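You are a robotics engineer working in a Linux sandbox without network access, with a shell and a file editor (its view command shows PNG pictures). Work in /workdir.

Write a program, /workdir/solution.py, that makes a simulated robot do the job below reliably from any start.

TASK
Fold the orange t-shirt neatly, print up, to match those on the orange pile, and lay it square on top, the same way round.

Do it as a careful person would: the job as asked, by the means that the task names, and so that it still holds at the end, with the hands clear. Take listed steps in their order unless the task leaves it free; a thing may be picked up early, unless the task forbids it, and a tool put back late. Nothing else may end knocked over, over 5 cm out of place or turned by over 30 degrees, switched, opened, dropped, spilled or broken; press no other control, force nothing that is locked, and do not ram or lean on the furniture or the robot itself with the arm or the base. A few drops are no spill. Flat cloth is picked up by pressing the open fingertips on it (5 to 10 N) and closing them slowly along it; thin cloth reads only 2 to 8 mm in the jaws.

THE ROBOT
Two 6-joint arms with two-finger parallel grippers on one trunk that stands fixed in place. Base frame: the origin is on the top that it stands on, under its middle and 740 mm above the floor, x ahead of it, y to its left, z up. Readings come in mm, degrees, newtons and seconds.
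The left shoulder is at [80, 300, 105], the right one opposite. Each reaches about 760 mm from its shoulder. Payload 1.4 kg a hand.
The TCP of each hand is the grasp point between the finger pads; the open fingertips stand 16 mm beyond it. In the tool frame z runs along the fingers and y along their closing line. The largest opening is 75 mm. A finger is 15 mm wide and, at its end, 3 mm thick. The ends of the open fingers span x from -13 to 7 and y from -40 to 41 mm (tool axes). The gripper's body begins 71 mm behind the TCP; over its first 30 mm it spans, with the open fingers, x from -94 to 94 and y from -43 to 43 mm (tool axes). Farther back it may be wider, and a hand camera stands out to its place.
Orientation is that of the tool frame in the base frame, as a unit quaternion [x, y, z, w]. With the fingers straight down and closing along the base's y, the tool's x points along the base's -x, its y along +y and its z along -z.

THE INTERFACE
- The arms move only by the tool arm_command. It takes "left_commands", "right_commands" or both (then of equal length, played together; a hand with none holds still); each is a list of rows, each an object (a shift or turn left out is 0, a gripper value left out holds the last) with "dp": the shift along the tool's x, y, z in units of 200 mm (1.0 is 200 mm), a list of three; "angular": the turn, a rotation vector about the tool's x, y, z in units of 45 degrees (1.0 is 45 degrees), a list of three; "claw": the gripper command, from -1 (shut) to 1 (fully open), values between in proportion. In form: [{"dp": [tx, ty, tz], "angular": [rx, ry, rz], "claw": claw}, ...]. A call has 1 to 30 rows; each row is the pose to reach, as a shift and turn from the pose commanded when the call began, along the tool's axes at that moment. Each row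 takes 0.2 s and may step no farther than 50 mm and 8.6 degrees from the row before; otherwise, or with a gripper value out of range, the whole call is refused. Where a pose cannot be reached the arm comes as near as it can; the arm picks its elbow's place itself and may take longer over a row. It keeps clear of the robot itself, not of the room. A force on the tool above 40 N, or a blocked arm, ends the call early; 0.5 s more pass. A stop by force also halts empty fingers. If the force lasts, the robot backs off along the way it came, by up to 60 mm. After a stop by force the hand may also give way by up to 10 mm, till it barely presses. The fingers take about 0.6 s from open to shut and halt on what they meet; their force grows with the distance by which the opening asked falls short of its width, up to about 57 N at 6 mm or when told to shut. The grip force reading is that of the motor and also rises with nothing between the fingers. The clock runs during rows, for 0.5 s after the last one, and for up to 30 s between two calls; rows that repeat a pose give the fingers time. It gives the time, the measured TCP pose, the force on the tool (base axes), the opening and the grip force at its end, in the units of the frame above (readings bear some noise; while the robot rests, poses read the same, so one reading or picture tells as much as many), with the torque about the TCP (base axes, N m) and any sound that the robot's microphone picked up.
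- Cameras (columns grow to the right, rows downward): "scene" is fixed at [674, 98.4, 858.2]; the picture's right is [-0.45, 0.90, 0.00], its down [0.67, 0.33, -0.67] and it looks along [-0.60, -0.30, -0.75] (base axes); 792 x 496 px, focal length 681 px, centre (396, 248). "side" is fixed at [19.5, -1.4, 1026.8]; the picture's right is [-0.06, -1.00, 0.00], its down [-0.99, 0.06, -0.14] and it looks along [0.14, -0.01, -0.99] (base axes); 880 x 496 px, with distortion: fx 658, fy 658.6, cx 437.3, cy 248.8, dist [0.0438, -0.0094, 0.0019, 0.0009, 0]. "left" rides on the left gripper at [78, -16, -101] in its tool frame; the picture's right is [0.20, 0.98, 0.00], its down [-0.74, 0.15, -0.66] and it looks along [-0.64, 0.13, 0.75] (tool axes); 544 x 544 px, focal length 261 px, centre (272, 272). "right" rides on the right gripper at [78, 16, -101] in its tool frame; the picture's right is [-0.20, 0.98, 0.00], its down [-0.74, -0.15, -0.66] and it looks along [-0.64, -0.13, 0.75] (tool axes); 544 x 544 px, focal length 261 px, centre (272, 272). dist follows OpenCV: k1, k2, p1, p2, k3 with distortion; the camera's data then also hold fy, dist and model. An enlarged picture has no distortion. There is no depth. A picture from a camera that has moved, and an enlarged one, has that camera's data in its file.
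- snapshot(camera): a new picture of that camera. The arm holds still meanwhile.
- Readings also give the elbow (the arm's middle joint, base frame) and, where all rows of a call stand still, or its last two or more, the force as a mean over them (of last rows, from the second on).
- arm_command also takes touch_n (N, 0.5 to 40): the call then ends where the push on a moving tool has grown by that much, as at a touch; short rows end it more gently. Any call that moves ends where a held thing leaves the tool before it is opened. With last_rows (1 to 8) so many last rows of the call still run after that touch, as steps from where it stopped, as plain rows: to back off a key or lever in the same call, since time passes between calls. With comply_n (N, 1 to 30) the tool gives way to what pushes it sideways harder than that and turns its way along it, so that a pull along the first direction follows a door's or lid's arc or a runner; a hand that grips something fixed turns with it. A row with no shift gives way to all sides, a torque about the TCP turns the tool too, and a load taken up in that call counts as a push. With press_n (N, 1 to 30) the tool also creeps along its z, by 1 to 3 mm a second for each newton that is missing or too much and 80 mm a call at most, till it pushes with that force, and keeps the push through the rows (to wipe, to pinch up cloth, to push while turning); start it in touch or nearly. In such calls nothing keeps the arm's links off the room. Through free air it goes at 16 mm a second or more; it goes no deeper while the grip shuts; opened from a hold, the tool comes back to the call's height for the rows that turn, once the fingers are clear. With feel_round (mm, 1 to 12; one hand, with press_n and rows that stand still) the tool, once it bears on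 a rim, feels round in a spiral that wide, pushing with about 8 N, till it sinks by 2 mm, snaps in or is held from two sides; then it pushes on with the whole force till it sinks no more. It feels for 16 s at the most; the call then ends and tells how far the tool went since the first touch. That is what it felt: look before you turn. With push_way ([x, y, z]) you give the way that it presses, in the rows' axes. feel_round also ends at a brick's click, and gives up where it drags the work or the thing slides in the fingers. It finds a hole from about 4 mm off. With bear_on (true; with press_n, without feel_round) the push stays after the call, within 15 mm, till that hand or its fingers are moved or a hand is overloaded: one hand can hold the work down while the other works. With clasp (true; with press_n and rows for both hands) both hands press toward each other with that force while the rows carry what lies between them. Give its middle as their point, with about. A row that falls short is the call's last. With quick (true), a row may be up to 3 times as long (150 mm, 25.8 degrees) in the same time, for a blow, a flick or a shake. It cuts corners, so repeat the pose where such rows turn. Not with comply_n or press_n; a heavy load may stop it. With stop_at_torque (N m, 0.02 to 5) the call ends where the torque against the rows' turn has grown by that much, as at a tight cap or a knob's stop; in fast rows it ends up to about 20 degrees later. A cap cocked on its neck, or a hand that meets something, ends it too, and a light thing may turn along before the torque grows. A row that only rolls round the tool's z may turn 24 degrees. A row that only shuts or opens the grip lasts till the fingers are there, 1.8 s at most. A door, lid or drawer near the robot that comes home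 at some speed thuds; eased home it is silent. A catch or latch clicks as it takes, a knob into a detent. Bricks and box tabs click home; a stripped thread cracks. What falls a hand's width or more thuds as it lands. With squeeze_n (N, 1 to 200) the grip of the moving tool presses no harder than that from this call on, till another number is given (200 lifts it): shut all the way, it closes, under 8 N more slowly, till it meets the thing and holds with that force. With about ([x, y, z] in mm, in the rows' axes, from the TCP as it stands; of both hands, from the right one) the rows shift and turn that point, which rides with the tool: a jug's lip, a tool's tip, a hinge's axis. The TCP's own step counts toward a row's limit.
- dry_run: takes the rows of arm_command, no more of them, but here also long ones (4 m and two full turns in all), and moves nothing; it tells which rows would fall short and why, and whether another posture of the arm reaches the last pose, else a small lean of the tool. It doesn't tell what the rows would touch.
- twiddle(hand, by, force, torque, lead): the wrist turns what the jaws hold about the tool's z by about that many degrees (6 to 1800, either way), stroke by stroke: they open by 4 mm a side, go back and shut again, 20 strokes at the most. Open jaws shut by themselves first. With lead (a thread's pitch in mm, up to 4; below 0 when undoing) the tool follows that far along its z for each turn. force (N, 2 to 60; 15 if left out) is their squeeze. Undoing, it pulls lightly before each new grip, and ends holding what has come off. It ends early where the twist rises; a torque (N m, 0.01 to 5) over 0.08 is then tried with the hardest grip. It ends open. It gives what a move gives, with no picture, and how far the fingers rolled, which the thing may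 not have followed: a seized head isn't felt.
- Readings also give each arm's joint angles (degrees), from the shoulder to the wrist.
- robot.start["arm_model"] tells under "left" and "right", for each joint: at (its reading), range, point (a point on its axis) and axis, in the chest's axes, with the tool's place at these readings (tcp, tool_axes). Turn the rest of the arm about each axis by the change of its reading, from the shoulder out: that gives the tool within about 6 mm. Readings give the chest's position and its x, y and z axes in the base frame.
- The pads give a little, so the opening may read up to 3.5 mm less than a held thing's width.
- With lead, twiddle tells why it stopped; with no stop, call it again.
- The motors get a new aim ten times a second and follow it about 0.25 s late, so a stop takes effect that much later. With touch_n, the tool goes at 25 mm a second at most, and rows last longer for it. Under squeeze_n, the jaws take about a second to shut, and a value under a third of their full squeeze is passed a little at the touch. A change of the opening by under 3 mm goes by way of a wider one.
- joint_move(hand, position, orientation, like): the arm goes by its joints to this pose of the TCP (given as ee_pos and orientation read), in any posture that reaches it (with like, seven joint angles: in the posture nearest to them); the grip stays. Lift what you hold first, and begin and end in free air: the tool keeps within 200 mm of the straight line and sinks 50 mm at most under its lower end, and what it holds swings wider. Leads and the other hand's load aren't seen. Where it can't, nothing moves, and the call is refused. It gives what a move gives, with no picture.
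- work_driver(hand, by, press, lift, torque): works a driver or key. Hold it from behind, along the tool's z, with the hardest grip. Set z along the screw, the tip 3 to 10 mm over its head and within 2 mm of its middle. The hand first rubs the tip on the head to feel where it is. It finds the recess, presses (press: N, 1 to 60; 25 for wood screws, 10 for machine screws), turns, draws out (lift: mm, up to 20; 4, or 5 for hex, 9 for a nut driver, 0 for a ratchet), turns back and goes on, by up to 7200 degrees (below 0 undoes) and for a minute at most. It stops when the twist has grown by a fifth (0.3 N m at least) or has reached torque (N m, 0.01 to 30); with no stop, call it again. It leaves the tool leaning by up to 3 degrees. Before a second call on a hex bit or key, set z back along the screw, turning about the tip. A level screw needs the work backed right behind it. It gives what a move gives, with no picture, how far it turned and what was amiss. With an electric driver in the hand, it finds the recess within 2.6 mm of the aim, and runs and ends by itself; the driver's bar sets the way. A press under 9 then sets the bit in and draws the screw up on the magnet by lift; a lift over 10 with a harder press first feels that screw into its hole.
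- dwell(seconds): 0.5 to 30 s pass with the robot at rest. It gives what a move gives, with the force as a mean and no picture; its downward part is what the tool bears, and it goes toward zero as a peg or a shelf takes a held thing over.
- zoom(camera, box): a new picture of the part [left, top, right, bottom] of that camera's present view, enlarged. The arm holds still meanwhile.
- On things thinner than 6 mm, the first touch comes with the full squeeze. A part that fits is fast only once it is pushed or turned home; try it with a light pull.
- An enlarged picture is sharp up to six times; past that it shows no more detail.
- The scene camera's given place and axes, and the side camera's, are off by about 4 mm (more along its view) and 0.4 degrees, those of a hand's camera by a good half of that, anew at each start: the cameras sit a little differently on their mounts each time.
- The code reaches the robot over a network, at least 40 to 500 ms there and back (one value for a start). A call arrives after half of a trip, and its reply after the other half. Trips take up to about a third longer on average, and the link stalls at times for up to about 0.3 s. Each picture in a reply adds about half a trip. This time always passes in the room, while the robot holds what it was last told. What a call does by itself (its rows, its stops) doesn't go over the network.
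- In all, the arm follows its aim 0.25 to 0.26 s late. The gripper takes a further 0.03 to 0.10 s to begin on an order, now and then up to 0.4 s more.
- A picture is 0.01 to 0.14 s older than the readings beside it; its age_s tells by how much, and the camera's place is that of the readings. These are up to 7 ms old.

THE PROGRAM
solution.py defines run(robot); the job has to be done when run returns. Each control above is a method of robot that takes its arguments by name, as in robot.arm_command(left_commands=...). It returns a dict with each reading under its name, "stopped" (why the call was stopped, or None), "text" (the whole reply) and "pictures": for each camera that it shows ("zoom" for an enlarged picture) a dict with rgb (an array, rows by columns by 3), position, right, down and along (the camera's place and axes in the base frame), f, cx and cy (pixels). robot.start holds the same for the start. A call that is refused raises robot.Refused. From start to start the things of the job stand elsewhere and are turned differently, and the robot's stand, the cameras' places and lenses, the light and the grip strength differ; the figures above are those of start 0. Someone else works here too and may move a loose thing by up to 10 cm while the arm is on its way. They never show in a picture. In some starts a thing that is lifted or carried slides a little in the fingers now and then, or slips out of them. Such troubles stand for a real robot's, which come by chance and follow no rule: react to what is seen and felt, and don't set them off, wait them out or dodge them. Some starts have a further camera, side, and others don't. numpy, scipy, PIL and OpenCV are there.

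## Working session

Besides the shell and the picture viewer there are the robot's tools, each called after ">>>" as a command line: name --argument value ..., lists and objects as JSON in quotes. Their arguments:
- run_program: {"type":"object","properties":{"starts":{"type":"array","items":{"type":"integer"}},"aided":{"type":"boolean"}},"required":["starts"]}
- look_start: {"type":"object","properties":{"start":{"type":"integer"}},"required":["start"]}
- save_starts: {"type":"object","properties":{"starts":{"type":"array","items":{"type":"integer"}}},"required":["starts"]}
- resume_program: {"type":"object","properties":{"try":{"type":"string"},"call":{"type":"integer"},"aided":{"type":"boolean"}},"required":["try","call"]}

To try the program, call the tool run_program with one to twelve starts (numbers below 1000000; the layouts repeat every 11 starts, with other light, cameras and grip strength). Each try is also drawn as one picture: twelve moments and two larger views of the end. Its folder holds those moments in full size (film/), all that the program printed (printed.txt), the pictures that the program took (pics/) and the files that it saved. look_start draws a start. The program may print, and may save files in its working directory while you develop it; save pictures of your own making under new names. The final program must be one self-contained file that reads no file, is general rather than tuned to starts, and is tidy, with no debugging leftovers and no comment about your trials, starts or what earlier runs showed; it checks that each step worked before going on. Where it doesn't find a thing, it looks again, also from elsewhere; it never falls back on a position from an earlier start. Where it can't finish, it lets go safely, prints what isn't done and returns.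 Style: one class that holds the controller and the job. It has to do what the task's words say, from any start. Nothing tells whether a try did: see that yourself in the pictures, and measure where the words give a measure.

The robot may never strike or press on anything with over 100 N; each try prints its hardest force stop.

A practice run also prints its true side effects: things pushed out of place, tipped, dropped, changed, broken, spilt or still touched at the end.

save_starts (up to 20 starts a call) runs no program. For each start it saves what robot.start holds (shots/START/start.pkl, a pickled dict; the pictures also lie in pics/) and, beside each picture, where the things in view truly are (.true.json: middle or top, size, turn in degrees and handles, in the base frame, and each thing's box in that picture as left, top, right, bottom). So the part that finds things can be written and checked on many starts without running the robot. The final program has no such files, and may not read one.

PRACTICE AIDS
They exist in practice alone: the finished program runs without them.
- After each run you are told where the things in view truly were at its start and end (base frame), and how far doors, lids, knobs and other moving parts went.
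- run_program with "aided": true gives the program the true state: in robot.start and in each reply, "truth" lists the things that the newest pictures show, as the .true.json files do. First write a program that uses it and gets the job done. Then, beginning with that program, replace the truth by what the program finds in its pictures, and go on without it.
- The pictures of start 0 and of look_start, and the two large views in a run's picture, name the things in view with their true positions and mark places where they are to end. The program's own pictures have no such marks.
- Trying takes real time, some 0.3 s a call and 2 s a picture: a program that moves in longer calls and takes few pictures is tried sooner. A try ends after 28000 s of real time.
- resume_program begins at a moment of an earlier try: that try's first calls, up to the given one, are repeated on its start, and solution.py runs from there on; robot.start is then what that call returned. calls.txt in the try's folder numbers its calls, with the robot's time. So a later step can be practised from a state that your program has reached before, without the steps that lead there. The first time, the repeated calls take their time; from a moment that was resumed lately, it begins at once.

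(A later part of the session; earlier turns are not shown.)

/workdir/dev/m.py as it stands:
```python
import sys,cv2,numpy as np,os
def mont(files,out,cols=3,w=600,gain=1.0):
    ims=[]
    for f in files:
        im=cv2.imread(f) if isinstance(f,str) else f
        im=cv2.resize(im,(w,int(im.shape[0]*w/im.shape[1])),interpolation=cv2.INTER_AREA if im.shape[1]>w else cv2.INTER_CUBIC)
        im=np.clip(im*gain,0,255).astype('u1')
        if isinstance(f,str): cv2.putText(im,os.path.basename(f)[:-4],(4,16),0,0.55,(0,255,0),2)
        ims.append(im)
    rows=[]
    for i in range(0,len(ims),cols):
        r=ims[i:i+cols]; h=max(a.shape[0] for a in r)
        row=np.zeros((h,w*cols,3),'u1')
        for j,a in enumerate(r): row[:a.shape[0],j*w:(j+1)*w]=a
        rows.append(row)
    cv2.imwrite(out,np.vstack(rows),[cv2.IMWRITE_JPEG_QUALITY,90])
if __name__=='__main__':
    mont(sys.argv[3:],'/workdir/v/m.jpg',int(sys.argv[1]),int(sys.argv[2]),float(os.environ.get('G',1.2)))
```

```bash
cd /workdir; sed -n 1,420p src/d_job.py
```

```text
    # ------------------------------------------------------- spreading the shirt

    def pinch_tip(self, view, tip, hands=HANDS):
        """Pinch a tip with the hand that suits it best; gives that hand, or None after a miss."""
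        grip = self.grip_at(view, tip)
        return next(iter(self.pinch_any(*({hand: grip} for hand in hands)) or [None]))

    def draw_out(self, hand):
        """Let the shirt hang from one hand, then trail it across the table."""
        def to(x, y, z):
            at = [x, SIDE[hand] * y, z]
            return {hand: {'at': at, 'yaw': self.outward(hand, at), 'lean': 0}}

        self.move(to(290, 50, 350), to(290, -30, 600))
        self.move(to(290, -30, 490), to(290, -30, 610), to(290, -30, 490), to(290, -30, 600), quick=True)
        self.move(to(270, -170, 540), to(310, 290, 60))

    def take_ends(self, view, tip):
        """Take the shirt by a tip and by the end that then hangs lowest; false where that fails."""
        hand = self.pinch_tip(view, tip)
        for again in (True, True, False):
            if not hand:
                return False
            self.draw_out(hand)
            for _ in range(2):
                view = self.look()
                distance = np.linalg.norm(view['points'] - self.pose(hand)[0][:2], axis=1)
                other = self.pinch_tip(view, view['points'][np.argmax(distance)], [OTHER[hand]])
                if other:
                    break
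            if other and distance.max() > (400 if again else 250):
                return True
            self.release([hand])
            hand = other
        self.release()
        return False

    def hang_up(self, height, creased=False):
        """Raise the held edge level in front of the robot, pull it taut and shake the shirt out; gives its length.

        For a crease the hands turn along with it; else they face ahead.
        """
        left, right = (self.aim[hand][:2] for hand in HANDS)
        span, turn = np.linalg.norm(left - right), wrap(heading(left - right) - 90)
        legs = []
        for share, z in ((.1, 200), (.4, height - 100), (.7, height), (1, height)):
            middle = (1 - share) * (left + right) / 2 + share * np.array([385, 0])
            legs.append({})
            for hand in HANDS:
                at = np.r_[middle + SIDE[hand] * span / 2 * towards(90 + (1 - share) * turn), z]
                at[0] = np.clip(at[0], 150 + .35 * z, self.wall - 70)
                yaw = self.aim[hand][3] - (share * turn if creased else min(1.5 * share, 1) * self.aim[hand][3])
                legs[-1][hand] = {'at': at, 'yaw': self.rolled(hand, at, yaw), 'lean': 0}
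        self.move(*legs)
        if not all(map(self.holds, HANDS)):
            raise RuntimeError('the shirt slipped from a hand')
        while span < 620:
            span += 40
            self.move({hand: {'at': [385, SIDE[hand] * span / 2, height]} for hand in HANDS})
            reached = self.pose('left')[0][1] - self.pose('right')[0][1]
            if span - reached > 20:
                break
        self.move(*({hand: {'at': [x, SIDE[hand] * (reached + 8) / 2, height]} for hand in HANDS}
                    for x in (310, 420, 310, 385)), quick=True)
        return reached + 8

    def lay_across(self):
        """Hang the shirt up from both hands and lay it down towards the robot; true where a short edge is held.

        From a short edge it is laid at a slant, which brings a shoulder within reach of the other side's hand.
        """
        span = self.hang_up(540)
        short = span < 375
        hang, far = (460, min(self.edge - 5, self.wall - 80, 500)) if short else (370, min(self.limit, 500))
        near, slant = (115 if far > 460 else 100) + np.clip(span - 350, 0, 200) * .55, -9 * self.hem_side * short
        slack = max(hang - 50 - far + near, 0)
        middle = (far + near) / 2 if short else near
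        path = [(far, hang + 60), (far, hang), (middle, max(hang - far + middle, 50)),
                (middle, max(hang - far + middle - slack, 50)), (near, 50)]
        self.move(*({hand: {'at': np.r_[[near, 0] + (x - near) * towards(slant)
                                        + SIDE[hand] * span / 2 * towards(90 + slant), z]} for hand in HANDS}
                    for x, z in path))
        return short

    def better_grip(self, view):
        """With the shirt laid down in both hands, take one step towards holding both hem corners.

        A hem that lies free is taken at once; a free hem corner pairs with the one that is held;
        holding both sleeves frees the hem. False where no such grip was got.
        """
        ends = {hand: self.pose(hand)[0][:2] for hand in HANDS}
        hem = self.find_hem(view)
        if hem:
            self.release(rest=False)
            return self.pinch_hem(view, hem)
        sleeve, corner = self.find_sleeve(view), self.find_corner(view, ends)
        tip = sleeve[0] if sleeve else view['points'][np.argmax(view['points'][:, 0])]
        hand = min(HANDS, key=lambda h: np.linalg.norm(ends[h] - (sleeve[1] if sleeve else tip)))
        if sleeve and np.linalg.norm(ends[hand] - tip) > 310:
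            hand = OTHER[hand]
        elif corner and not (sleeve and np.linalg.norm(corner[0] - tip) < 60):
            tip, hand = corner[0], OTHER[corner[1]]
        elif tip[0] < ends[hand][0] + 90:
            return False
        self.release([hand], rest=False)
        return bool(self.pinch_tip(view, tip, [hand]))

    def pinch_hem(self, view, corners):
        corners = sorted(corners, key=lambda corner: -corner[1])
        return bool(self.pinch_any({hand: self.grip_at(view, corner) for hand, corner in zip(HANDS, corners)}))

    def fold_line(self, view, lie):
        """Points on the cloth along the fold line of one side, from the shoulder to the hem."""
        down = np.arange(-40, 560, 2.)
        line = self.on_table(lie, np.c_[FOLDED_WIDTH / 2 - 5 * down / HEM[1], down])
        line = line[self.sample(view['mask'], line, 0) > 0]
        if len(line) < 100:
            raise RuntimeError('the shirt does not lie where it was seen')
        return line

    def lay_sideways(self, span, path, slant=0, shift=0):
        """Move the held side of the shirt through (x, z, extra height of the collar's end) points, and let go."""
        legs = []
        for x, z, extra in path:
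            legs.append({'step': 30})
            for hand in HANDS:
                at = np.r_[[340, shift] + (x - 340) * towards(slant) + SIDE[hand] * span / 2 * towards(90 + slant),
                           z + extra * (SIDE[hand] != self.hem_side)]
                at[0] = min(at[0], self.wall - 48)
                legs[-1][hand] = {'at': at, 'yaw': self.rolled(hand, at, self.aim[hand][3] + slant)}
        self.move(*legs)
        self.release()

    def turn_sideways(self, view, lie):
        """With the hem in both hands, trade one corner for the other side's shoulder and lay the shirt sideways."""
        hand = HANDS[self.hem_side > 0]
        line = self.fold_line(view, lie)[8:]
        line = line[line[:, 0] <= self.limit]
        self.release([hand], rest=False)
        shoulder = next((spot for spot in line[:40:5] if self.pinch_poses(hand, spot, lie[2], play=15)), line[40])
        if not self.pinch_any({hand: (shoulder, lie[2])}, play=15, through=True):
            return False
        self.lay_sideways(self.hang_up(450), SIDEWAYS, 5 * self.hem_side)
        return True

    def open_out(self, view, attempt):
        """Work round the shirt till it lies flat from its hem, then lay it sideways; false where that fails."""
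        hem, sleeve = self.find_hem(view), self.find_sleeve(view)
        outermost = view['points'][np.argmax(view['points'] @ towards(70 * np.sin(2.4 * attempt)))]
        if self.pinch_hem(view, hem) if hem else self.take_ends(view, sleeve[0] if sleeve and attempt else outermost):
            for _ in range(7):
                short = self.lay_across()
                view = self.look()
                lie, slack, body, sleeves = self.fit_pattern(view, 180 - 9 * self.hem_side, True)
                if short and body < 32 and sleeves < 72 and slack < 160:
                    if self.turn_sideways(view, lie):
                        return True
                    break
                if not self.better_grip(view):
                    break
            self.release()
        return False

    # ----------------------------------------------------------------- folding

    def hang_by_fold_line(self, view, lie):
        """Pinch both ends of the far side's fold line and lift the shirt, so that this side drops behind it."""
        hem_hand = HANDS[self.hem_side < 0]
        line = self.fold_line(view, lie)
        if not self.pinch_any({OTHER[hem_hand]: (line[8], lie[2]), hem_hand: (line[-12], lie[2] + 180)},
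                              play=10, through=True):
            raise RuntimeError('the side could not be pinched')
        return self.hang_up(450, creased=True)

    def turn_over(self, view, lie):
        """Lay the shirt on its other face."""
        self.lay_sideways(self.hang_by_fold_line(view, lie), SIDEWAYS)

    def fold_sides(self, view, lie):
        """From print up: lay one side on the table and the body back over it, with the other side hanging under.

        The strip is laid turned towards the pile and off its side, which leaves room for the hands and for the pile.
        """
        far, slant = min(self.edge - 25, self.wall - 95, 445), 12 * self.pile_side
        path = np.array([(-111, 430, 0), (-111, 373, 0), (-244, 240, 15), (-135, 208, 10), (-60, 160, 0), (-12, 85, 0),
                         (0, 26, 0)]) + [far, 0, 0]
        self.lay_sideways(self.hang_by_fold_line(view, lie), path, slant, -40 * self.pile_side)
        return self.measure_strip(self.look(10), [0, 0, 90 * self.hem_side + slant])

    def measure_strip(self, view, lie):
        """The folded strip: its lie, its length, and per slice along it the places of its near and far edges."""
        lie = np.array(lie)
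        for _ in range(2):
            across, down = self.in_pattern(lie, view['points']).T
            top, bottom = np.percentile(down, [.2, 99])
            levels = np.arange(top + 55, bottom - 15, 10)
            edges = np.array([[side(across[np.abs(down - level) < 3]) for side in (np.min, np.max)] for level in levels])
            slope, middle = np.polyfit(levels - top, edges.mean(1), 1)
            lie[:2] = self.on_table(lie, [middle, top])
            lie[2] -= self.hem_side * np.degrees(np.arctan(slope))
        return lie, bottom - top + 4, edges - edges.mean()

    def make_strip(self):
        """Get the shirt flat and both its sides folded under it; gives the strip's lie and its edges."""
        turns = None
        for attempt in range(self.ROUNDS):
            view = self.look()
            lie, slack, body, sleeves = self.fit_pattern(view, 90 * self.hem_side, False)
            flask = self.find_flask(view)
            off = self.in_pattern(lie, flask)[0] if flask is not None else 0
            flat = body < 20 and abs(slack) < 25 and sleeves < 45
            if turns is None and flat:
                turns = 0
            if turns is None or turns > 4 or body > 45 or slack > 130 or abs(off) > 50:
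                turns = 0 if self.open_out(view, attempt) else None
                continue
            lie[:2] = self.on_table(lie, [.8 * off, 0])
            if view['print'].sum() < 120 or not flat:
                self.turn_over(view, lie)
                turns += 1
            else:
                lie, length, edges = self.fold_sides(view, lie)
                if self.neat(length, edges):
                    return lie, edges
                turns = None
        raise RuntimeError('the shirt would not lie flat')

    @staticmethod
    def neat(length, edges):
        widths = np.ptp(edges, axis=1)
        return length > HEM[1] - 40 and 170 < widths.min() and widths.max() < 255

    # --------------------------------------------------------------- the pile

    @property
    def near_hand(self):
        return HANDS[self.pile_side < 0]

    @staticmethod
    def on_packet(pose, point):
        """A point (towards the collar, to the left of that) of a folded shirt at pose (x, y, heading of the collar)."""
        return pose[:2] + point[0] * towards(pose[2]) + point[1] * towards(pose[2] + 90)

    @staticmethod
    def in_packet(pose, points):
        return (points - pose[:2]) @ towards(pose[2] + np.array([0, 90])).T

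    def beyond(self, pose, points):
        """How far points lie outside a folded shirt at that pose."""
        return (np.abs(self.in_packet(pose, points)) - [FOLDED_LENGTH / 2, FOLDED_WIDTH / 2]).max(-1)

    def find_pile(self):
        """Look for the pile on both sides of the robot; it settles which way round the shirt is folded."""
        shown = sum(self.top_view(self.snapshot(camera), PILE_TOP)[0] * np.sign(MAP_Y) * (np.abs(np.abs(MAP_Y) - 550) < 130)
                    for camera in self.cameras).sum()
        for x, hand in product((170, 330, 60), sorted(HANDS, key=lambda hand: -SIDE[hand] * shown)):
            near = np.array([x, 530 * SIDE[hand]])
            self.swing(hand, self.viewpoint(hand, near, 230))
            found = self.read_pile(self.snapshot(hand), near, PILE_TOP)
            self.swing(hand, self.resting(hand))
            if found and SIDE[hand] * found[0][1] > 300:
                self.pile, self.pile_side = found[0], SIDE[hand]
                self.hem_side = SIDE[hand] if abs(wrap(self.pile[2])) < 90 else -SIDE[hand]
                return
        raise RuntimeError('the pile is not in sight')

    def overlook(self, near, top):
        """The pile from above, as read_pile gives it; where it is not found or not well in view, from a second place."""
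        hand, found = self.near_hand, None
        for radius in (185, 250):
            self.swing(hand, self.viewpoint(hand, near, radius))
            found = self.read_pile(self.snapshot(hand), near, top) or found
            if found and np.linalg.norm(found[0][:2] - near) < 50:
                break
            near = found[0][:2] if found else near
        if not found:
            raise RuntimeError('the pile is not where it was')
        return found

    def locate_pile(self, near, top):
        """The pile's pose. The place of its print is read from close by, where the tilt of the hand does not tell."""
        hand = self.near_hand
        pose, flask, _ = self.overlook(near[:2], top)
        yaw = self.outward(hand, flask)
        self.swing(hand, {'at': np.r_[flask + 30 * towards(yaw), top + 60], 'yaw': yaw, 'lean': 0, 'jaw': 75})
        close = self.read_print(self.snapshot(hand), flask, top)
        if close and np.linalg.norm(close[0] - flask) < 55:
            pose[:2] += close[0] - flask
        return pose

    def stroke(self, pose, to):
        """How the near hand slides the pile straight to a place, with its fingertips ahead if it can.

        The fingers stand square to a side and in line with the pile's middle. Gives (cost, first goal, last place).
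        """
        hand, way, distance = self.near_hand, heading(to - pose[:2]), np.linalg.norm(to - pose[:2])
        skew = wrap(way - pose[2], 90)
        foot = BASE[hand][:2] + np.array(list(product((-35, 35), np.arange(-100, 101, 25))))
        room = self.beyond(pose, foot - np.linspace(.1, 1, 10)[:, None, None] * (to - pose[:2])).min()
        if abs(skew) > 27 or room < 0:
            return np.inf, None, None
        half = (FOLDED_LENGTH if abs(wrap(way - pose[2], 180)) < 45 else FOLDED_WIDTH) / 2
        tips = pose[:2] + (np.linspace(-25, distance, 5) - (half + 8) / np.cos(np.radians(skew)))[:, None] * towards(way)
        tip, back = (grid.ravel() for grid in np.meshgrid(np.arange(-25, 21, 5.), (0, 180)))
        outward = self.outward(hand, tips[2])
        yaw, lean = outward + wrap(way - skew + back - outward), tip[:, None] * towards(way - skew)
        axes = np.repeat(tool_axes(yaw, lean), 5, 0)
        at = np.tile(np.c_[tips, np.full(5, 9)], (len(yaw), 1)) - 16 * axes[:, :, 2]
        cost = np.exp((np.where(back, 0, 12) - tip) / 7) + (skew / 20) ** 2 + np.exp(3 - room / 6)
        cost[~self.free(hand, at, axes).reshape(-1, 5).all(1)] = np.inf
        k = np.argmin(cost)
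        return cost[k], {'at': at[5 * k], 'yaw': yaw[k], 'lean': lean[k], 'jaw': 75}, at[5 * k + 4]

    def route(self, goal):
        """The one or two strokes that best take the pile round the arm's foot to a pose, each with the pose after it."""
        start, best = np.r_[self.pile[:2], goal[2]], (80, None)
        low, high = np.minimum(start, goal)[:2] - 50, np.maximum(start, goal)[:2] + 50
        for via in [None, *product(*(np.arange(a, b, 12) for a, b in zip(low, high)))]:
            poses = [start, goal] if via is None else [start, np.r_[via, goal[2]], goal]
            cost, strokes = 0, []
            for before, after in zip(poses, poses[1:]):
                if cost < best[0]:
                    price, *stroke = self.stroke(before, after[:2])
                    cost += 2 + price + np.linalg.norm(after - before) / 200
                    strokes.append((*stroke, after))
            if cost < best[0]:
                best = cost, strokes
        if not best[1]:
            raise RuntimeError('there is no way to slide the pile')
        return best[1]

    def push(self, begin, end, top):
        """Set the open fingertips down beside the pile's lowest shirt, push it along and lift them clear."""
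        hand = self.near_hand
        way = unit(end - begin['at'])
        self.swing(hand, {**begin, 'at': np.r_[begin['at'][:2], top + 60]})
        self.move({hand: {'at': begin['at'] + 25 * UP}})
        sag = .7 * self.lag(hand)[2] * UP
        self.move({hand: {'at': begin['at'] + sag}, 'step': 15}, {hand: {'by': 36 * way}, 'step': 12},
                  {hand: {'at': end + .6 * sag + 3 * way}, 'step': 16}, {hand: {}, 'rows': 2},
                  {hand: {'by': 5 * UP - 30 * way}}, {hand: {'by': (top + 35) * UP}})

    def slide_pile(self, goal, top, tolerance, offset=(0, 0)):
        """Slide the pile till it is seen at a pose; `offset` is how far its uppermost shirt lies off its middle."""
        for _ in range(4):
            if np.abs(self.in_packet(goal, self.pile[:2])).max() < tolerance:
                return
            for begin, end, pose in self.route(goal):
                self.push(begin, end, top)
                self.pile = pose
            seen = self.locate_pile(self.pile, top)
            self.pile = np.r_[self.on_packet(seen, -np.array(offset)), seen[2]]
        raise RuntimeError('the pile would not slide')

    def fetch_pile(self, lie, edges):
        """Slide the pile up to the strip, where both hands reach it."""
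        self.pile = self.locate_pile(self.pile, PILE_TOP)
        if self.home is None:
            self.home = self.pile
        strip = self.on_table(lie, list(product(np.linspace(edges.min(), edges.max(), 9), np.linspace(0, HEM[1] + 5, 9))))
        x = self.STAGE + .8 * max(-self.pile_side * wrap(self.home[2], 180), 0)
        places = (np.array([x, self.pile_side * y, self.home[2]]) for y in range(280, 481, 5))
        self.slide_pile(next((place for place in places if self.beyond(place, strip).min() > 30), self.pile), PILE_TOP, 22)

    STAGE = 298

    def deliver(self, lie, edges):
        """Lift the strip by its middle, which folds it in half, and lay it on the pile."""
        hand, fold = self.near_hand, FOLDED_LENGTH + 6
        ends = self.on_table(lie, np.c_[edges[18:22].mean(0) + [14, -14], [fold, fold]])
        spots = dict(zip((OTHER[hand], hand), ends[np.argsort(ends[:, 0])]))
        if not self.pinch_any({h: (spot, lie[2] + 90) for h, spot in spots.items()}, play=10, through=True):
            raise RuntimeError('the middle could not be pinched')
        collar = self.pile[2] + wrap(lie[2] + 180 - self.pile[2])
        middle = ends.mean(0)
        sides = {h: 1.03 * (spot - middle) @ towards(collar + 90) for h, spot in spots.items()}
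        yaws = {h: self.aim[h][3] - collar for h in HANDS}

        def stop(middle, collar, z):
            tips = {h: np.r_[middle + sides[h] * towards(collar + 90), z] for h in HANDS}
            return {h: (tip, self.rolled(h, tip, yaws[h] + collar)) for h, tip in tips.items()}

        laying = [stop(self.on_packet(self.pile, (back + 12 - FOLDED_LENGTH / 2, 0)), self.pile[2], PILE_TOP + z)
                  for back, z in ((215, 258), (215, 225), (180, 197), (137, 162), (90, 120), (45, 73), (0, 24))]
        over = np.mean([laying[0][h][0] for h in HANDS], 0)
        carrying = [stop(middle, collar, z) for z in (100, 150, 200, 250)] + [
            stop(middle + k * (over[:2] - middle), collar + k * (self.pile[2] - collar), over[2] + 8) for k in np.arange(0, 1, .1)]
        legs = self.keep_apart(carrying + laying)
        for part in (legs[:-7], legs[-7:-3], legs[-3:], legs[-1:]):
            lags = {h: .7 * self.lag(h) for h in HANDS}
            self.move(*({**{h: {**leg[h], 'at': leg[h]['at'] + lags[h]} for h in HANDS}, 'step': 25} for leg in part))
            self.stage('lay%d' % len(part), self.pile)
            if not all(map(self.holds, HANDS)):
                raise RuntimeError('the shirt slipped from a hand')
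        self.release(jaw=28)

    def viewpoint(self, hand, centre, radius=185):
        """A goal from which the hand's camera sees all of a disc, as nearly from above as may be."""
        picture = self.robot.start['pictures'][hand]
        at, axes = (np.array(self.robot.start[hand + '_ee_pos']),
                    Rotation.from_quat(self.robot.start[hand + '_orientation']).as_matrix())
        mount = axes.T @ (picture['position'] - at)
        optics = axes.T @ np.array([picture[axis] for axis in ('right', 'down', 'along')]).T
        swing, reach, z, roll, tip, nod = (grid.ravel() for grid in np.meshgrid(
            self.outward(hand, centre) + np.arange(-45, 46, 15), np.arange(220, 421, 50), np.arange(220, 381, 40),
            np.arange(-100, 101, 25), np.arange(15, 56, 10), (0, -15, -30)))
        at = np.c_[BASE[hand][:2] + reach[:, None] * towards(swing), z]
        yaw = swing + roll
        lean = tip[:, None] * towards(swing) + nod[:, None] * towards(yaw)
        axes = tool_axes(yaw, lean)
        rim = np.c_[centre + radius * towards(np.arange(0, 360, 30)), np.full(12, 30)]
        eye = at + axes @ mount
        ray = (rim - eye[:, None]) @ (axes @ optics)
        column, row = (ray[..., k] / np.maximum(ray[..., 2], 1) * picture['f'] for k in (0, 1))
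        outside = np.maximum.reduce([np.abs(column) - picture['cx'] + 15, -row - picture['cy'] + 15, row + 15]).max(1)
        cost = 5 * np.maximum(outside, 0) + np.linalg.norm(eye[:, :2] - centre, axis=1) + .3 * z
        k = np.argmin(np.where(self.free(hand, at, axes), cost, np.inf))
        return {'at': at[k], 'yaw': yaw[k], 'lean': lean[k], 'jaw': 75}

    ROUNDS = 9
```

```bash
cd /workdir; sed -n 421,900p src/d_job.py; cat src/z_dev.py
```

```text
    def stage(self, *a):
        pass

    def run(self):
        self.move({hand: self.resting(hand) for hand in HANDS})
        self.rest_joints = {hand: self.state[hand + '_joint angles'] for hand in HANDS}
        self.survey_table()
        self.find_pile()
        self.job()


import os, pickle, time, traceback
class Spy:
    def __init__(s,robot): s.r=robot; s.start=robot.start; s.Refused=robot.Refused; s.n=0; s.f=open('log.txt','w'); s.t0=time.time(); s.truth=None; s.pile=None; s.piles={}; s.clock=0; s.note(robot.start)
    def note(s,r):
        for t in r.get('truth') or []:
            if t['name']=='orange t-shirt': s.truth=t
            if t['name'].startswith('folded'): s.piles[t['centre'][2]>22]=t
            if t['name'].startswith('folded') and t['centre'][2]>22: s.pile=t
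    def say(s,*a): print(*[np.round(x,1).tolist() if isinstance(x,(np.ndarray,float,np.floating)) else x for x in a],file=s.f,flush=True)
    def __getattr__(s,name):
        def call(**k):
            r=getattr(s.r,name)(**k); s.n+=1; s.note(r); s.clock=r.get('clock') or s.clock
            odd=[l[:260] for l in r['text'].split('\n') if not l.startswith(('left_','right_','left joints','right joints','stops so','chest','clock','truth'))]
            if name=='arm_command':
                import sys; fr=sys._getframe(); names=[]
                while fr: names.append(fr.f_code.co_name); fr=fr.f_back
                hs=[h for h in HANDS if h+'_commands' in k]
                s.say('#%d'%s.n,'/'.join([n for n in names if n not in('call','move','wrapped')][:2][::-1]),len(k[hs[0]+'_commands']),'t=%.0f/%.0f'%(s.clock,time.time()-s.t0),*['%s%s F%s w%s'%(h[0],np.int_(r[h+'_ee_pos']).tolist(),np.int_(r[h+'_contact_force']).tolist(),r[h+'_grip_width']) for h in hs],odd or '')
            elif name not in('snapshot','zoom') and 'every row' not in r['text']: s.say('#%d'%s.n,name,odd)
            return r
        return call
class Dev(ShirtFolder):
    def px(s,p): return int((860-p[1])/2),int((680-p[0])/2)
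    def flush(s):
        if getattr(s,'im',None) is not None: cv2.imwrite(s.imname,s.im[20:330,230:630])
    def look(s,*a):
        import sys; v=super().look(*a); r=s.robot; who=sys._getframe(1).f_code.co_name
        s.im=np.ascontiguousarray(v['rgb'][...,::-1]); s.imname='v%03d_%s.png'%(r.n,who)
        if r.truth:
            for p,t in zip(r.truth['own_corners']+[r.truth['neck']],'HHSSN'): cv2.putText(s.im,t,(s.px(p)[0]-3,s.px(p)[1]+3),0,0.3,(255,255,255),1)
            r.say('   T',np.int_(r.truth['own_corners']).tolist(),np.int_(r.truth['neck']).tolist(),r.truth['lies_open'],r.truth['top_z'])
        r.say('   look',who,'area',v['mask'].sum()*4,'print',v['print'].sum())
        pickle.dump(dict(mask=np.packbits(v['mask']),seen=np.packbits(v['seen']),rgb=cv2.imencode('.jpg',v['rgb'],[1,97])[1],truth=r.truth,edge=s.edge,wall=s.wall),open(s.imname[:-3]+'pkl','wb'))
        s.flush(); return v
    def fit_pattern(s,v,down,whole):
        lie,k,b,sl=super().fit_pattern(v,down,whole); s.robot.say('   fit',down,lie,float(k),float(b),float(sl))
        if b<55:
            P=np.vstack([PATTERN[::-1]*[-1,1],PATTERN]); P=P-np.outer(P[:,1]>260,[0,k])
            cv2.polylines(s.im,[np.array([s.px(p) for p in s.on_table(lie,P)])],False,(0,255,0),1); cv2.putText(s.im,'%.0f %.0f %.0f'%(k,b,sl),(470,45+20*whole),0,.7,(0,255,255),1); s.flush()
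        return lie,k,b,sl
    def pinch_any(s,*c,**k):
        for g in c[0].values(): cv2.circle(s.im,s.px(g[0]),6,(255,255,0),2)
        s.flush(); o=super().pinch_any(*c,**k)
        if not o: s.robot.say('   NOPINCH',c)
        return o
    def hang_up(s,*a,**k):
        if s.robot.clock>s.stop and a[0]>500 or s.robot.clock>s.stop+110: raise RuntimeError('flat: out of time')
        o=super().hang_up(*a,**k); s.robot.say('   span',o)
        if a[0]<500: cv2.imwrite('z%03d_hang.jpg'%s.robot.n,s.snapshot('scene')['rgb'][...,::-1])
        return o
    stop=270
    def pinch(s,goals,*a):
        ok=super().pinch(goals,*a); s.robot.say('   PINCH',ok,*[(h,np.int_(g['at'][:2]).tolist(),int(g['yaw']),np.int_(g['lean']).tolist()) for h,g in goals.items()]); return ok
    def measure_strip(s,*a):
        o=super().measure_strip(*a); s.robot.say('   strip',o[0],o[1],np.int_(o[2][::4].T).tolist()); return o
    def stage(s,name,pose):
        s.robot.say('   stage',name,pose); s.closeup(name,pose,260 if name=='hang' else 210,150 if name=='hang' else 30); s.robot.say('   T',s.robot.truth)
    def slabs(s): return [np.int_(np.r_[t['centre'][:2],wrap(t['yaw']+90)]).tolist() for k,t in sorted(s.robot.piles.items())]
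    def read_pile(s,p,near,top):
        o=super().read_pile(p,near,top); n=s.robot.n; cv2.imwrite('h%03d.jpg'%n,p['rgb'][...,::-1]); pickle.dump(dict(p=p,near=near,top=top,piles=s.robot.piles,truth=s.robot.truth,pose={h:s.pose(h) for h in HANDS}),open('h%03d.pkl'%n,'wb'))
        s.robot.say('   read',o and o[0].round(),o and len(o[2])*4,'slabs',s.slabs()); return o
    def locate_pile(s,*a):
        o=super().locate_pile(*a); s.robot.say('   located',o,'slabs',s.slabs()); return o
    def push(s,b,e,top):
        w=unit((e-b['at'])[:2]); s.robot.say('   push',int(heading(w)),int(np.linalg.norm(e-b['at'])-25),'skew',int(wrap(heading(w)-s.pile[2],90)),'lean',int(round(np.linalg.norm(b['lean'])*np.sign(b['lean']@w))),'from',s.pile); super().push(b,e,top)
    def route(s,goal):
        s.robot.say('   route',goal); return super().route(goal)
    def fold_sides(s,*a):
        o=super().fold_sides(*a); s.closeup('strip',(340,0),260); return o
    def neat(s,length,edges):
        o=super().neat(length,edges); s.robot.say('   neat',o); return o or (s.robot.clock>s.stop-30 and length>400 and np.ptp(edges,axis=1).mean()<290)
    def closeup(s,name,c,half=200,z=10):
        for cam in s.cameras:
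            p=s.robot.start['pictures'][cam]; P=np.array([[c[0]+i*half,c[1]+j*half,z] for i in(-1,1) for j in(-1,1)]); u,v,_=s.project(p,P); h,w=p['rgb'].shape[:2]
            box=[int(max(u.min(),0)),int(max(v.min(),0)),int(min(u.max(),w)),int(min(v.max(),h))]
            if box[2]-box[0]>40 and box[3]-box[1]>40:
                cv2.imwrite('z%03d_%s_%s.jpg'%(s.robot.n,name,cam),s.robot.zoom(camera=cam,box=box)['pictures']['zoom']['rgb'][...,::-1])
    def handview(s,name,hand,goal):
        s.move({hand:goal}); p=s.snapshot(hand); pickle.dump(dict(p=p,pile=s.robot.pile,truth=s.robot.truth,pose=s.pose(hand)),open('h_%s.pkl'%name,'wb')); cv2.imwrite('h_%s.jpg'%name,p['rgb'][...,::-1])
    def fixed(s,name): pickle.dump(dict(p={c:s.snapshot(c) for c in s.cameras},pile=s.robot.pile,piles=s.robot.piles,truth=s.robot.truth,pose={h:s.pose(h) for h in HANDS}),open('f_%s.pkl'%name,'wb'))
    def job(s):
        r=s.robot; r.say('edge',s.edge,s.wall,s.pile,s.pile_side,s.hem_side); first=s.slabs()
        h=s.hem_side*90.+12*s.pile_side; lie=np.r_[[min(s.edge-25,s.wall-95,445)-100,-61*s.pile_side]-245*towards(h),h]
        s.fetch_pile(lie,np.array([[-105,105.]])); s.closeup('staged',s.pile,200,40); s.slide_pile(s.home,PACKET_TOP-31,18)
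        s.swing(s.near_hand,s.resting(s.near_hand)); print('DONE',r.clock,first,s.slabs())
def run(robot):
    try: Dev(Spy(robot)).run()
    except Exception: print(traceback.format_exc()[-900:])
```

```bash
cd /workdir; ls runs | tail -12; for s in 12 14 17; do echo == $s; grep -v "^#.*swing" runs/014_start$s/log.txt | cut -c1-330; done
```

```text
013_start22
014_start11
014_start12
014_start13
014_start14
014_start15
014_start16
014_start17
014_start18
014_start19
014_start20
014_start21
== 12
#1 run/run 7 t=2/1 l[322, 345, 358] F[0, -1, -4] w45.0 r[324, -343, 357] F[0, 1, -3] w45.0 
   read [114.0, -535.0, 31.0] 39736 slabs [[112, -540, 27], [106, -549, 30]]
edge 556.0 556.0 [113.8, -534.7, 31.0] -1 -1
   read [111.0, -530.0, 33.0] 41104 slabs [[112, -540, 27], [106, -549, 30]]
   located [101.0, -532.3, 32.8] slabs [[112, -540, 27], [106, -549, 30]]
   route [324.3, -380.0, 32.8]
   push 20 267 skew -12 lean 20 from [101.0, -532.3, 32.8]
#14 push/push 2 t=26/19 r[-51, -587, 58] F[0, 0, 1] w75.0 
#15 push/push 28 t=30/23 r[70, -568, 23] F[2, 3, 0] w75.0 ['stopped in row 17 (right hand): the force on the tool passed its limit at 40 N (the readings are from after the stop); the commanded pose is now the measured one']
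== 14
#1 run/run 7 t=2/1 l[323, 341, 356] F[0, -1, 0] w45.0 r[326, -342, 358] F[0, 1, -2] w45.0 
   read [194.0, -594.0, -14.0] 45144 slabs [[202, -584, -15], [192, -582, -13]]
edge 602.0 602.0 [194.0, -594.1, -14.0] -1 -1
   read [200.0, -596.0, -14.0] 45616 slabs [[202, -584, -15], [192, -582, -13]]
   located [196.3, -586.1, -13.7] slabs [[202, -584, -15], [192, -582, -13]]
   route [298.0, -315.0, -13.7]
   push 69 289 skew -6 lean 5 from [196.3, -586.1, -13.7]
#14 push/push 2 t=25/19 r[146, -718, 51] F[-1, 9, -3] w75.0 
#15 push/push 28 t=31/24 r[253, -456, 95] F[1, 0, -1] w75.0 
   read [278.0, -304.0, -8.0] 43252 slabs [[270, -317, -8], [264, -310, -7]]
   located [264.3, -297.0, -7.6] slabs [[270, -317, -8], [264, -310, -7]]
   route [298.0, -315.0, -13.7]
   push -81 68 skew 15 lean 20 from [264.3, -297.0, -7.6]
#21 push/push 2 t=42/32 r[240, -146, 58] F[0, 0, 1] w75.0 
#22 push/push 15 t=45/54 r[259, -205, 90] F[0, 0, -2] w75.0 
   push 64 55 skew -11 lean 20 from [274.3, -365.0, -13.7]
#24 push/push 2 t=52/63 r[208, -495, 56] F[0, 0, 1] w75.0 
#25 push/push 14 t=55/65 r[234, -451, 20] F[-2, 3, 0] w75.0 ['stopped in row 10 (right hand): the force on the tool passed its limit at 40 N (the readings are from after the stop); the commanded pose is now the measured one']
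== 17
#1 run/run 7 t=2/1 l[324, 344, 357] F[0, 0, -2] w45.0 r[322, -340, 355] F[-2, 1, -4] w45.0 
   read [191.0, -551.0, 18.0] 43032 slabs [[217, -523, 13], [207, -536, 16]]
edge 602.0 602.0 [191.0, -551.1, 18.4] -1 -1
   read [180.0, -553.0, 18.0] 43020 slabs [[217, -523, 13], [207, -536, 16]]
   located [188.0, -540.5, 18.4] slabs [[217, -523, 13], [207, -536, 16]]
   route [312.7, -365.0, 18.4]
   push 26 158 skew 7 lean 20 from [188.0, -540.5, 18.4]
#14 push/push 2 t=30/22 r[42, -606, 56] F[0, 0, 1] w75.0 
#15 push/push 21 t=33/23 r[59, -601, 20] F[2, 2, 0] w75.0 ['stopped in row 8 (right hand): the force on the tool passed its limit at 40 N (the readings are from after the stop); the commanded pose is now the measured one']
```

```bash
cd /workdir; for s in 11 13 15 16 18 19 20 21; do echo == $s; grep -v "^#.*swing" runs/014_start$s/log.txt | cut -c1-200 | grep -v "read\|run/run"; done; ls runs/014_start12 runs/014_start12/film
```

```text
== 11
edge 448.0 inf [193.2, 520.3, 180.0] 1 -1
   located [201.9, 511.2, 182.1] slabs [[196, 516, 178], [205, 520, -180]]
   route [298.0, 340.0, 182.1]
   push 27 92 skew 25 lean 20 from [201.9, 511.2, 182.1]
#14 push/push 2 t=27/22 l[48, 434, 81] F[0, 0, 2] w75.0 ["left hand out of reach, approached as far as the arm can: row 2 (row 2: the arm would meet the robot's body; short by 28.0 mm and 0.0 degrees)
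== 13
edge 600.0 600.0 [137.8, -544.6, 1.6] -1 -1
   located [130.0, -548.1, 2.2] slabs [[134, -554, 1], [123, -561, 3]]
   route [299.8, -335.0, 2.2]
   push 7 167 skew 5 lean 20 from [130.0, -548.1, 2.2]
#14 push/push 2 t=26/22 r[-27, -566, 56] F[0, 0, 1] w75.0 
== 15
edge 502.0 inf [258.0, 509.0, -180.0] 1 -1
   located [268.1, 498.5, -177.7] slabs [[263, 504, 179], [271, 509, -178]]
   route [298.0, 335.0, -177.7]
   push -79 166 skew 8 lean 10 from [268.1, 498.5, -177.7]
#14 push/push 2 t=24/19 l[239, 634, 52] F[-2, -3, 0] w75.0 
#15 push/push 20 t=29/23 l[277, 485, 92] F[1, 0, -1] w75.0 
   located [294.8, 336.4, -177.1] slabs [[289, 343, -180], [299, 344, -178]]
   route [268.1, 498.5, -177.7]
   push 99 164 skew 6 lean 20 from [294.8, 336.4, -177.1]
#23 push/push 2 t=40/33 l[313, 192, 56] F[1, 0, 1] w75.0 
== 16
edge 602.0 602.0 [191.9, -540.3, 30.3] -1 -1
   located [186.9, -543.8, 30.4] slabs [[193, -545, 28], [187, -554, 31]]
   route [322.3, -375.0, 30.4]
   push 51 216 skew 20 lean 20 from [186.9, -543.8, 30.4]
#14 push/push 2 t=31/23 r[80, -671, 59] F[0, 0, 1] w75.0 
== 18
edge 596.0 596.0 [217.6, -547.6, -1.7] -1 -1
   located [228.4, -540.2, -2.7] slabs [[248, -518, -3], [240, -520, -1]]
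   route [298.0, -325.0, -2.7]
   push 72 226 skew -15 lean 10 from [228.4, -540.2, -2.7]
#14 push/push 2 t=26/22 r[184, -681, 53] F[0, 4, 0] w75.0 
#15 push/push 24 t=32/30 r[259, -475, 93] F[0, 0, 0] w75.0 
   located [270.9, -322.4, 5.6] slabs [[277, -314, 3], [269, -318, 6]]
   route [298.0, -325.0, -2.7]
   push -79 53 skew 5 lean 20 from [270.9, -322.4, 5.6]
#21 push/push 2 t=43/39 r[239, -178, 58] F[0, 0, 2] w75.0 
#22 push/push 14 t=47/64 r[260, -224, 92] F[0, -1, -1] w75.0 
   push 71 52 skew -16 lean 20 from [280.9, -375.0, -2.7]
#24 push/push 2 t=54/72 r[230, -515, 57] F[0, 0, 2] w75.0 
#25 push/push 14 t=57/83 r[256, -475, 90] F[0, 0, -1] w75.0 
   located [283.2, -323.2, 5.0] slabs [[288, -320, 3], [281, -320, 5]]
   route [228.4, -540.2, -2.7]
   push -104 223 skew -19 lean 20 from [283.2, -323.2, 5.0]
#33 push/push 2 t=70/93 r[313, -181, 57] F[0, 0, 1] w75.0 
#34 push/push 25 t=76/130 r[272, -396, 95] F[0, 0, 0] w75.0 
   located [146.0, -468.4, 94.5] slabs [[239, -531, -5], [235, -526, -1]]
   route [228.4, -540.2, -2.7]
== 19
edge 610.0 610.0 [163.8, -504.4, 19.2] -1 -1
   located [159.4, -502.9, 20.6] slabs [[186, -492, 14], [176, -505, 17]]
   route [314.4, -370.0, 20.6]
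   push 14 183 skew -6 lean 20 from [159.4, -502.9, 20.6]
#14 push/push 2 t=26/89 r[4, -538, 56] F[0, 0, 0] w75.0 
== 20
edge 594.0 594.0 [136.4, -550.4, -19.9] -1 -1
   located [127.8, -554.1, -19.9] slabs [[121, -565, -23], [111, -567, -20]]
   route [298.0, -330.0, -19.9]
   push -20 74 skew 0 lean 20 from [127.8, -554.1, -19.9]
#14 push/push 2 t=26/21 r[-20, -493, 55] F[1, 0, 2] w75.0 
== 21
edge 596.0 596.0 [168.6, -559.9, 29.4] -1 -1
   located [170.7, -550.1, 31.0] slabs [[186, -527, 28], [180, -536, 30]]
   route [322.8, -375.0, 31.0]
   push 49 231 skew 18 lean 20 from [170.7, -550.1, 31.0]
#14 push/push 2 t=25/18 r[60, -672, 57] F[0, 1, 1] w75.0 
runs/014_start12:
calls.txt
film
film.png
h007.jpg
h007.pkl
h010.jpg
h010.pkl
log.txt
pics
printed.txt
solution.py

runs/014_start12/film:
00_0s.png
01_3s.png
02_3s.png
03_3s.png
04_13s.png
05_13s.png
06_18s.png
07_18s.png
08_25s.png
09_30s.png
10_30s.png
11_30s.png
```

```bash
cd /workdir; cat runs/014_start12/printed.txt | tail -20; cat runs/014_start17/printed.txt | tail; python3 dev/m.py 2 700 runs/014_start12/film/08_25s.png runs/014_start12/film/11_30s.png runs/014_start17/film/10*.png runs/014_start13/film/10*.png; tail -5 runs/014_start12/calls.txt | cut -c1-600
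```

```text
ion.py", line 1021, in push
    self.move({hand: {'at': begin['at'] + sag}, 'step': 15}, {hand: {'by': 36 * way}, 'step': 12},
    ~~~~~~~~~^^^^^^^^^^^^^^^^^^^^^^^^^^^^^^^^^^^^^^^^^^^^^^^^^^^^^^^^^^^^^^^^^^^^^^^^^^^^^^^^^^^^^
              {hand: {'at': end + .6 * sag + 3 * way}, 'step': 16}, {hand: {}, 'rows': 2},
              ^^^^^^^^^^^^^^^^^^^^^^^^^^^^^^^^^^^^^^^^^^^^^^^^^^^^^^^^^^^^^^^^^^^^^^^^^^^^
              {hand: {'by': 5 * UP - 30 * way}}, {hand: {'by': (top + 35) * UP}})
              ^^^^^^^^^^^^^^^^^^^^^^^^^^^^^^^^^^^^^^^^^^^^^^^^^^^^^^^^^^^^^^^^^^^
  File "solution.py", line 207, in move
    raise RuntimeError(f"a move ended early ({self.state['stopped'] or 'it fell short'})")
RuntimeError: a move ended early (stopped in row 17 (right hand): the force on the tool passed its limit at 40 N (the readings are from after the stop); the commanded pose is now the measured one)

    self.move({hand: {'at': begin['at'] + sag}, 'step': 15}, {hand: {'by': 36 * way}, 'step': 12},
    ~~~~~~~~~^^^^^^^^^^^^^^^^^^^^^^^^^^^^^^^^^^^^^^^^^^^^^^^^^^^^^^^^^^^^^^^^^^^^^^^^^^^^^^^^^^^^^
              {hand: {'at': end + .6 * sag + 3 * way}, 'step': 16}, {hand: {}, 'rows': 2},
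              ^^^^^^^^^^^^^^^^^^^^^^^^^^^^^^^^^^^^^^^^^^^^^^^^^^^^^^^^^^^^^^^^^^^^^^^^^^^^
              {hand: {'by': 5 * UP - 30 * way}}, {hand: {'by': (top + 35) * UP}})
              ^^^^^^^^^^^^^^^^^^^^^^^^^^^^^^^^^^^^^^^^^^^^^^^^^^^^^^^^^^^^^^^^^^^
  File "solution.py", line 207, in move
    raise RuntimeError(f"a move ended early ({self.state['stopped'] or 'it fell short'})")
RuntimeError: a move ended early (stopped in row 8 (right hand): the force on the tool passed its limit at 40 N (the readings are from after the stop); the commanded pose is now the measured one)

11 21.8 s arm_command
12 21.9 s snapshot
13 24.7 s arm_command
14 25.8 s arm_command
15 29.8 s arm_command
```

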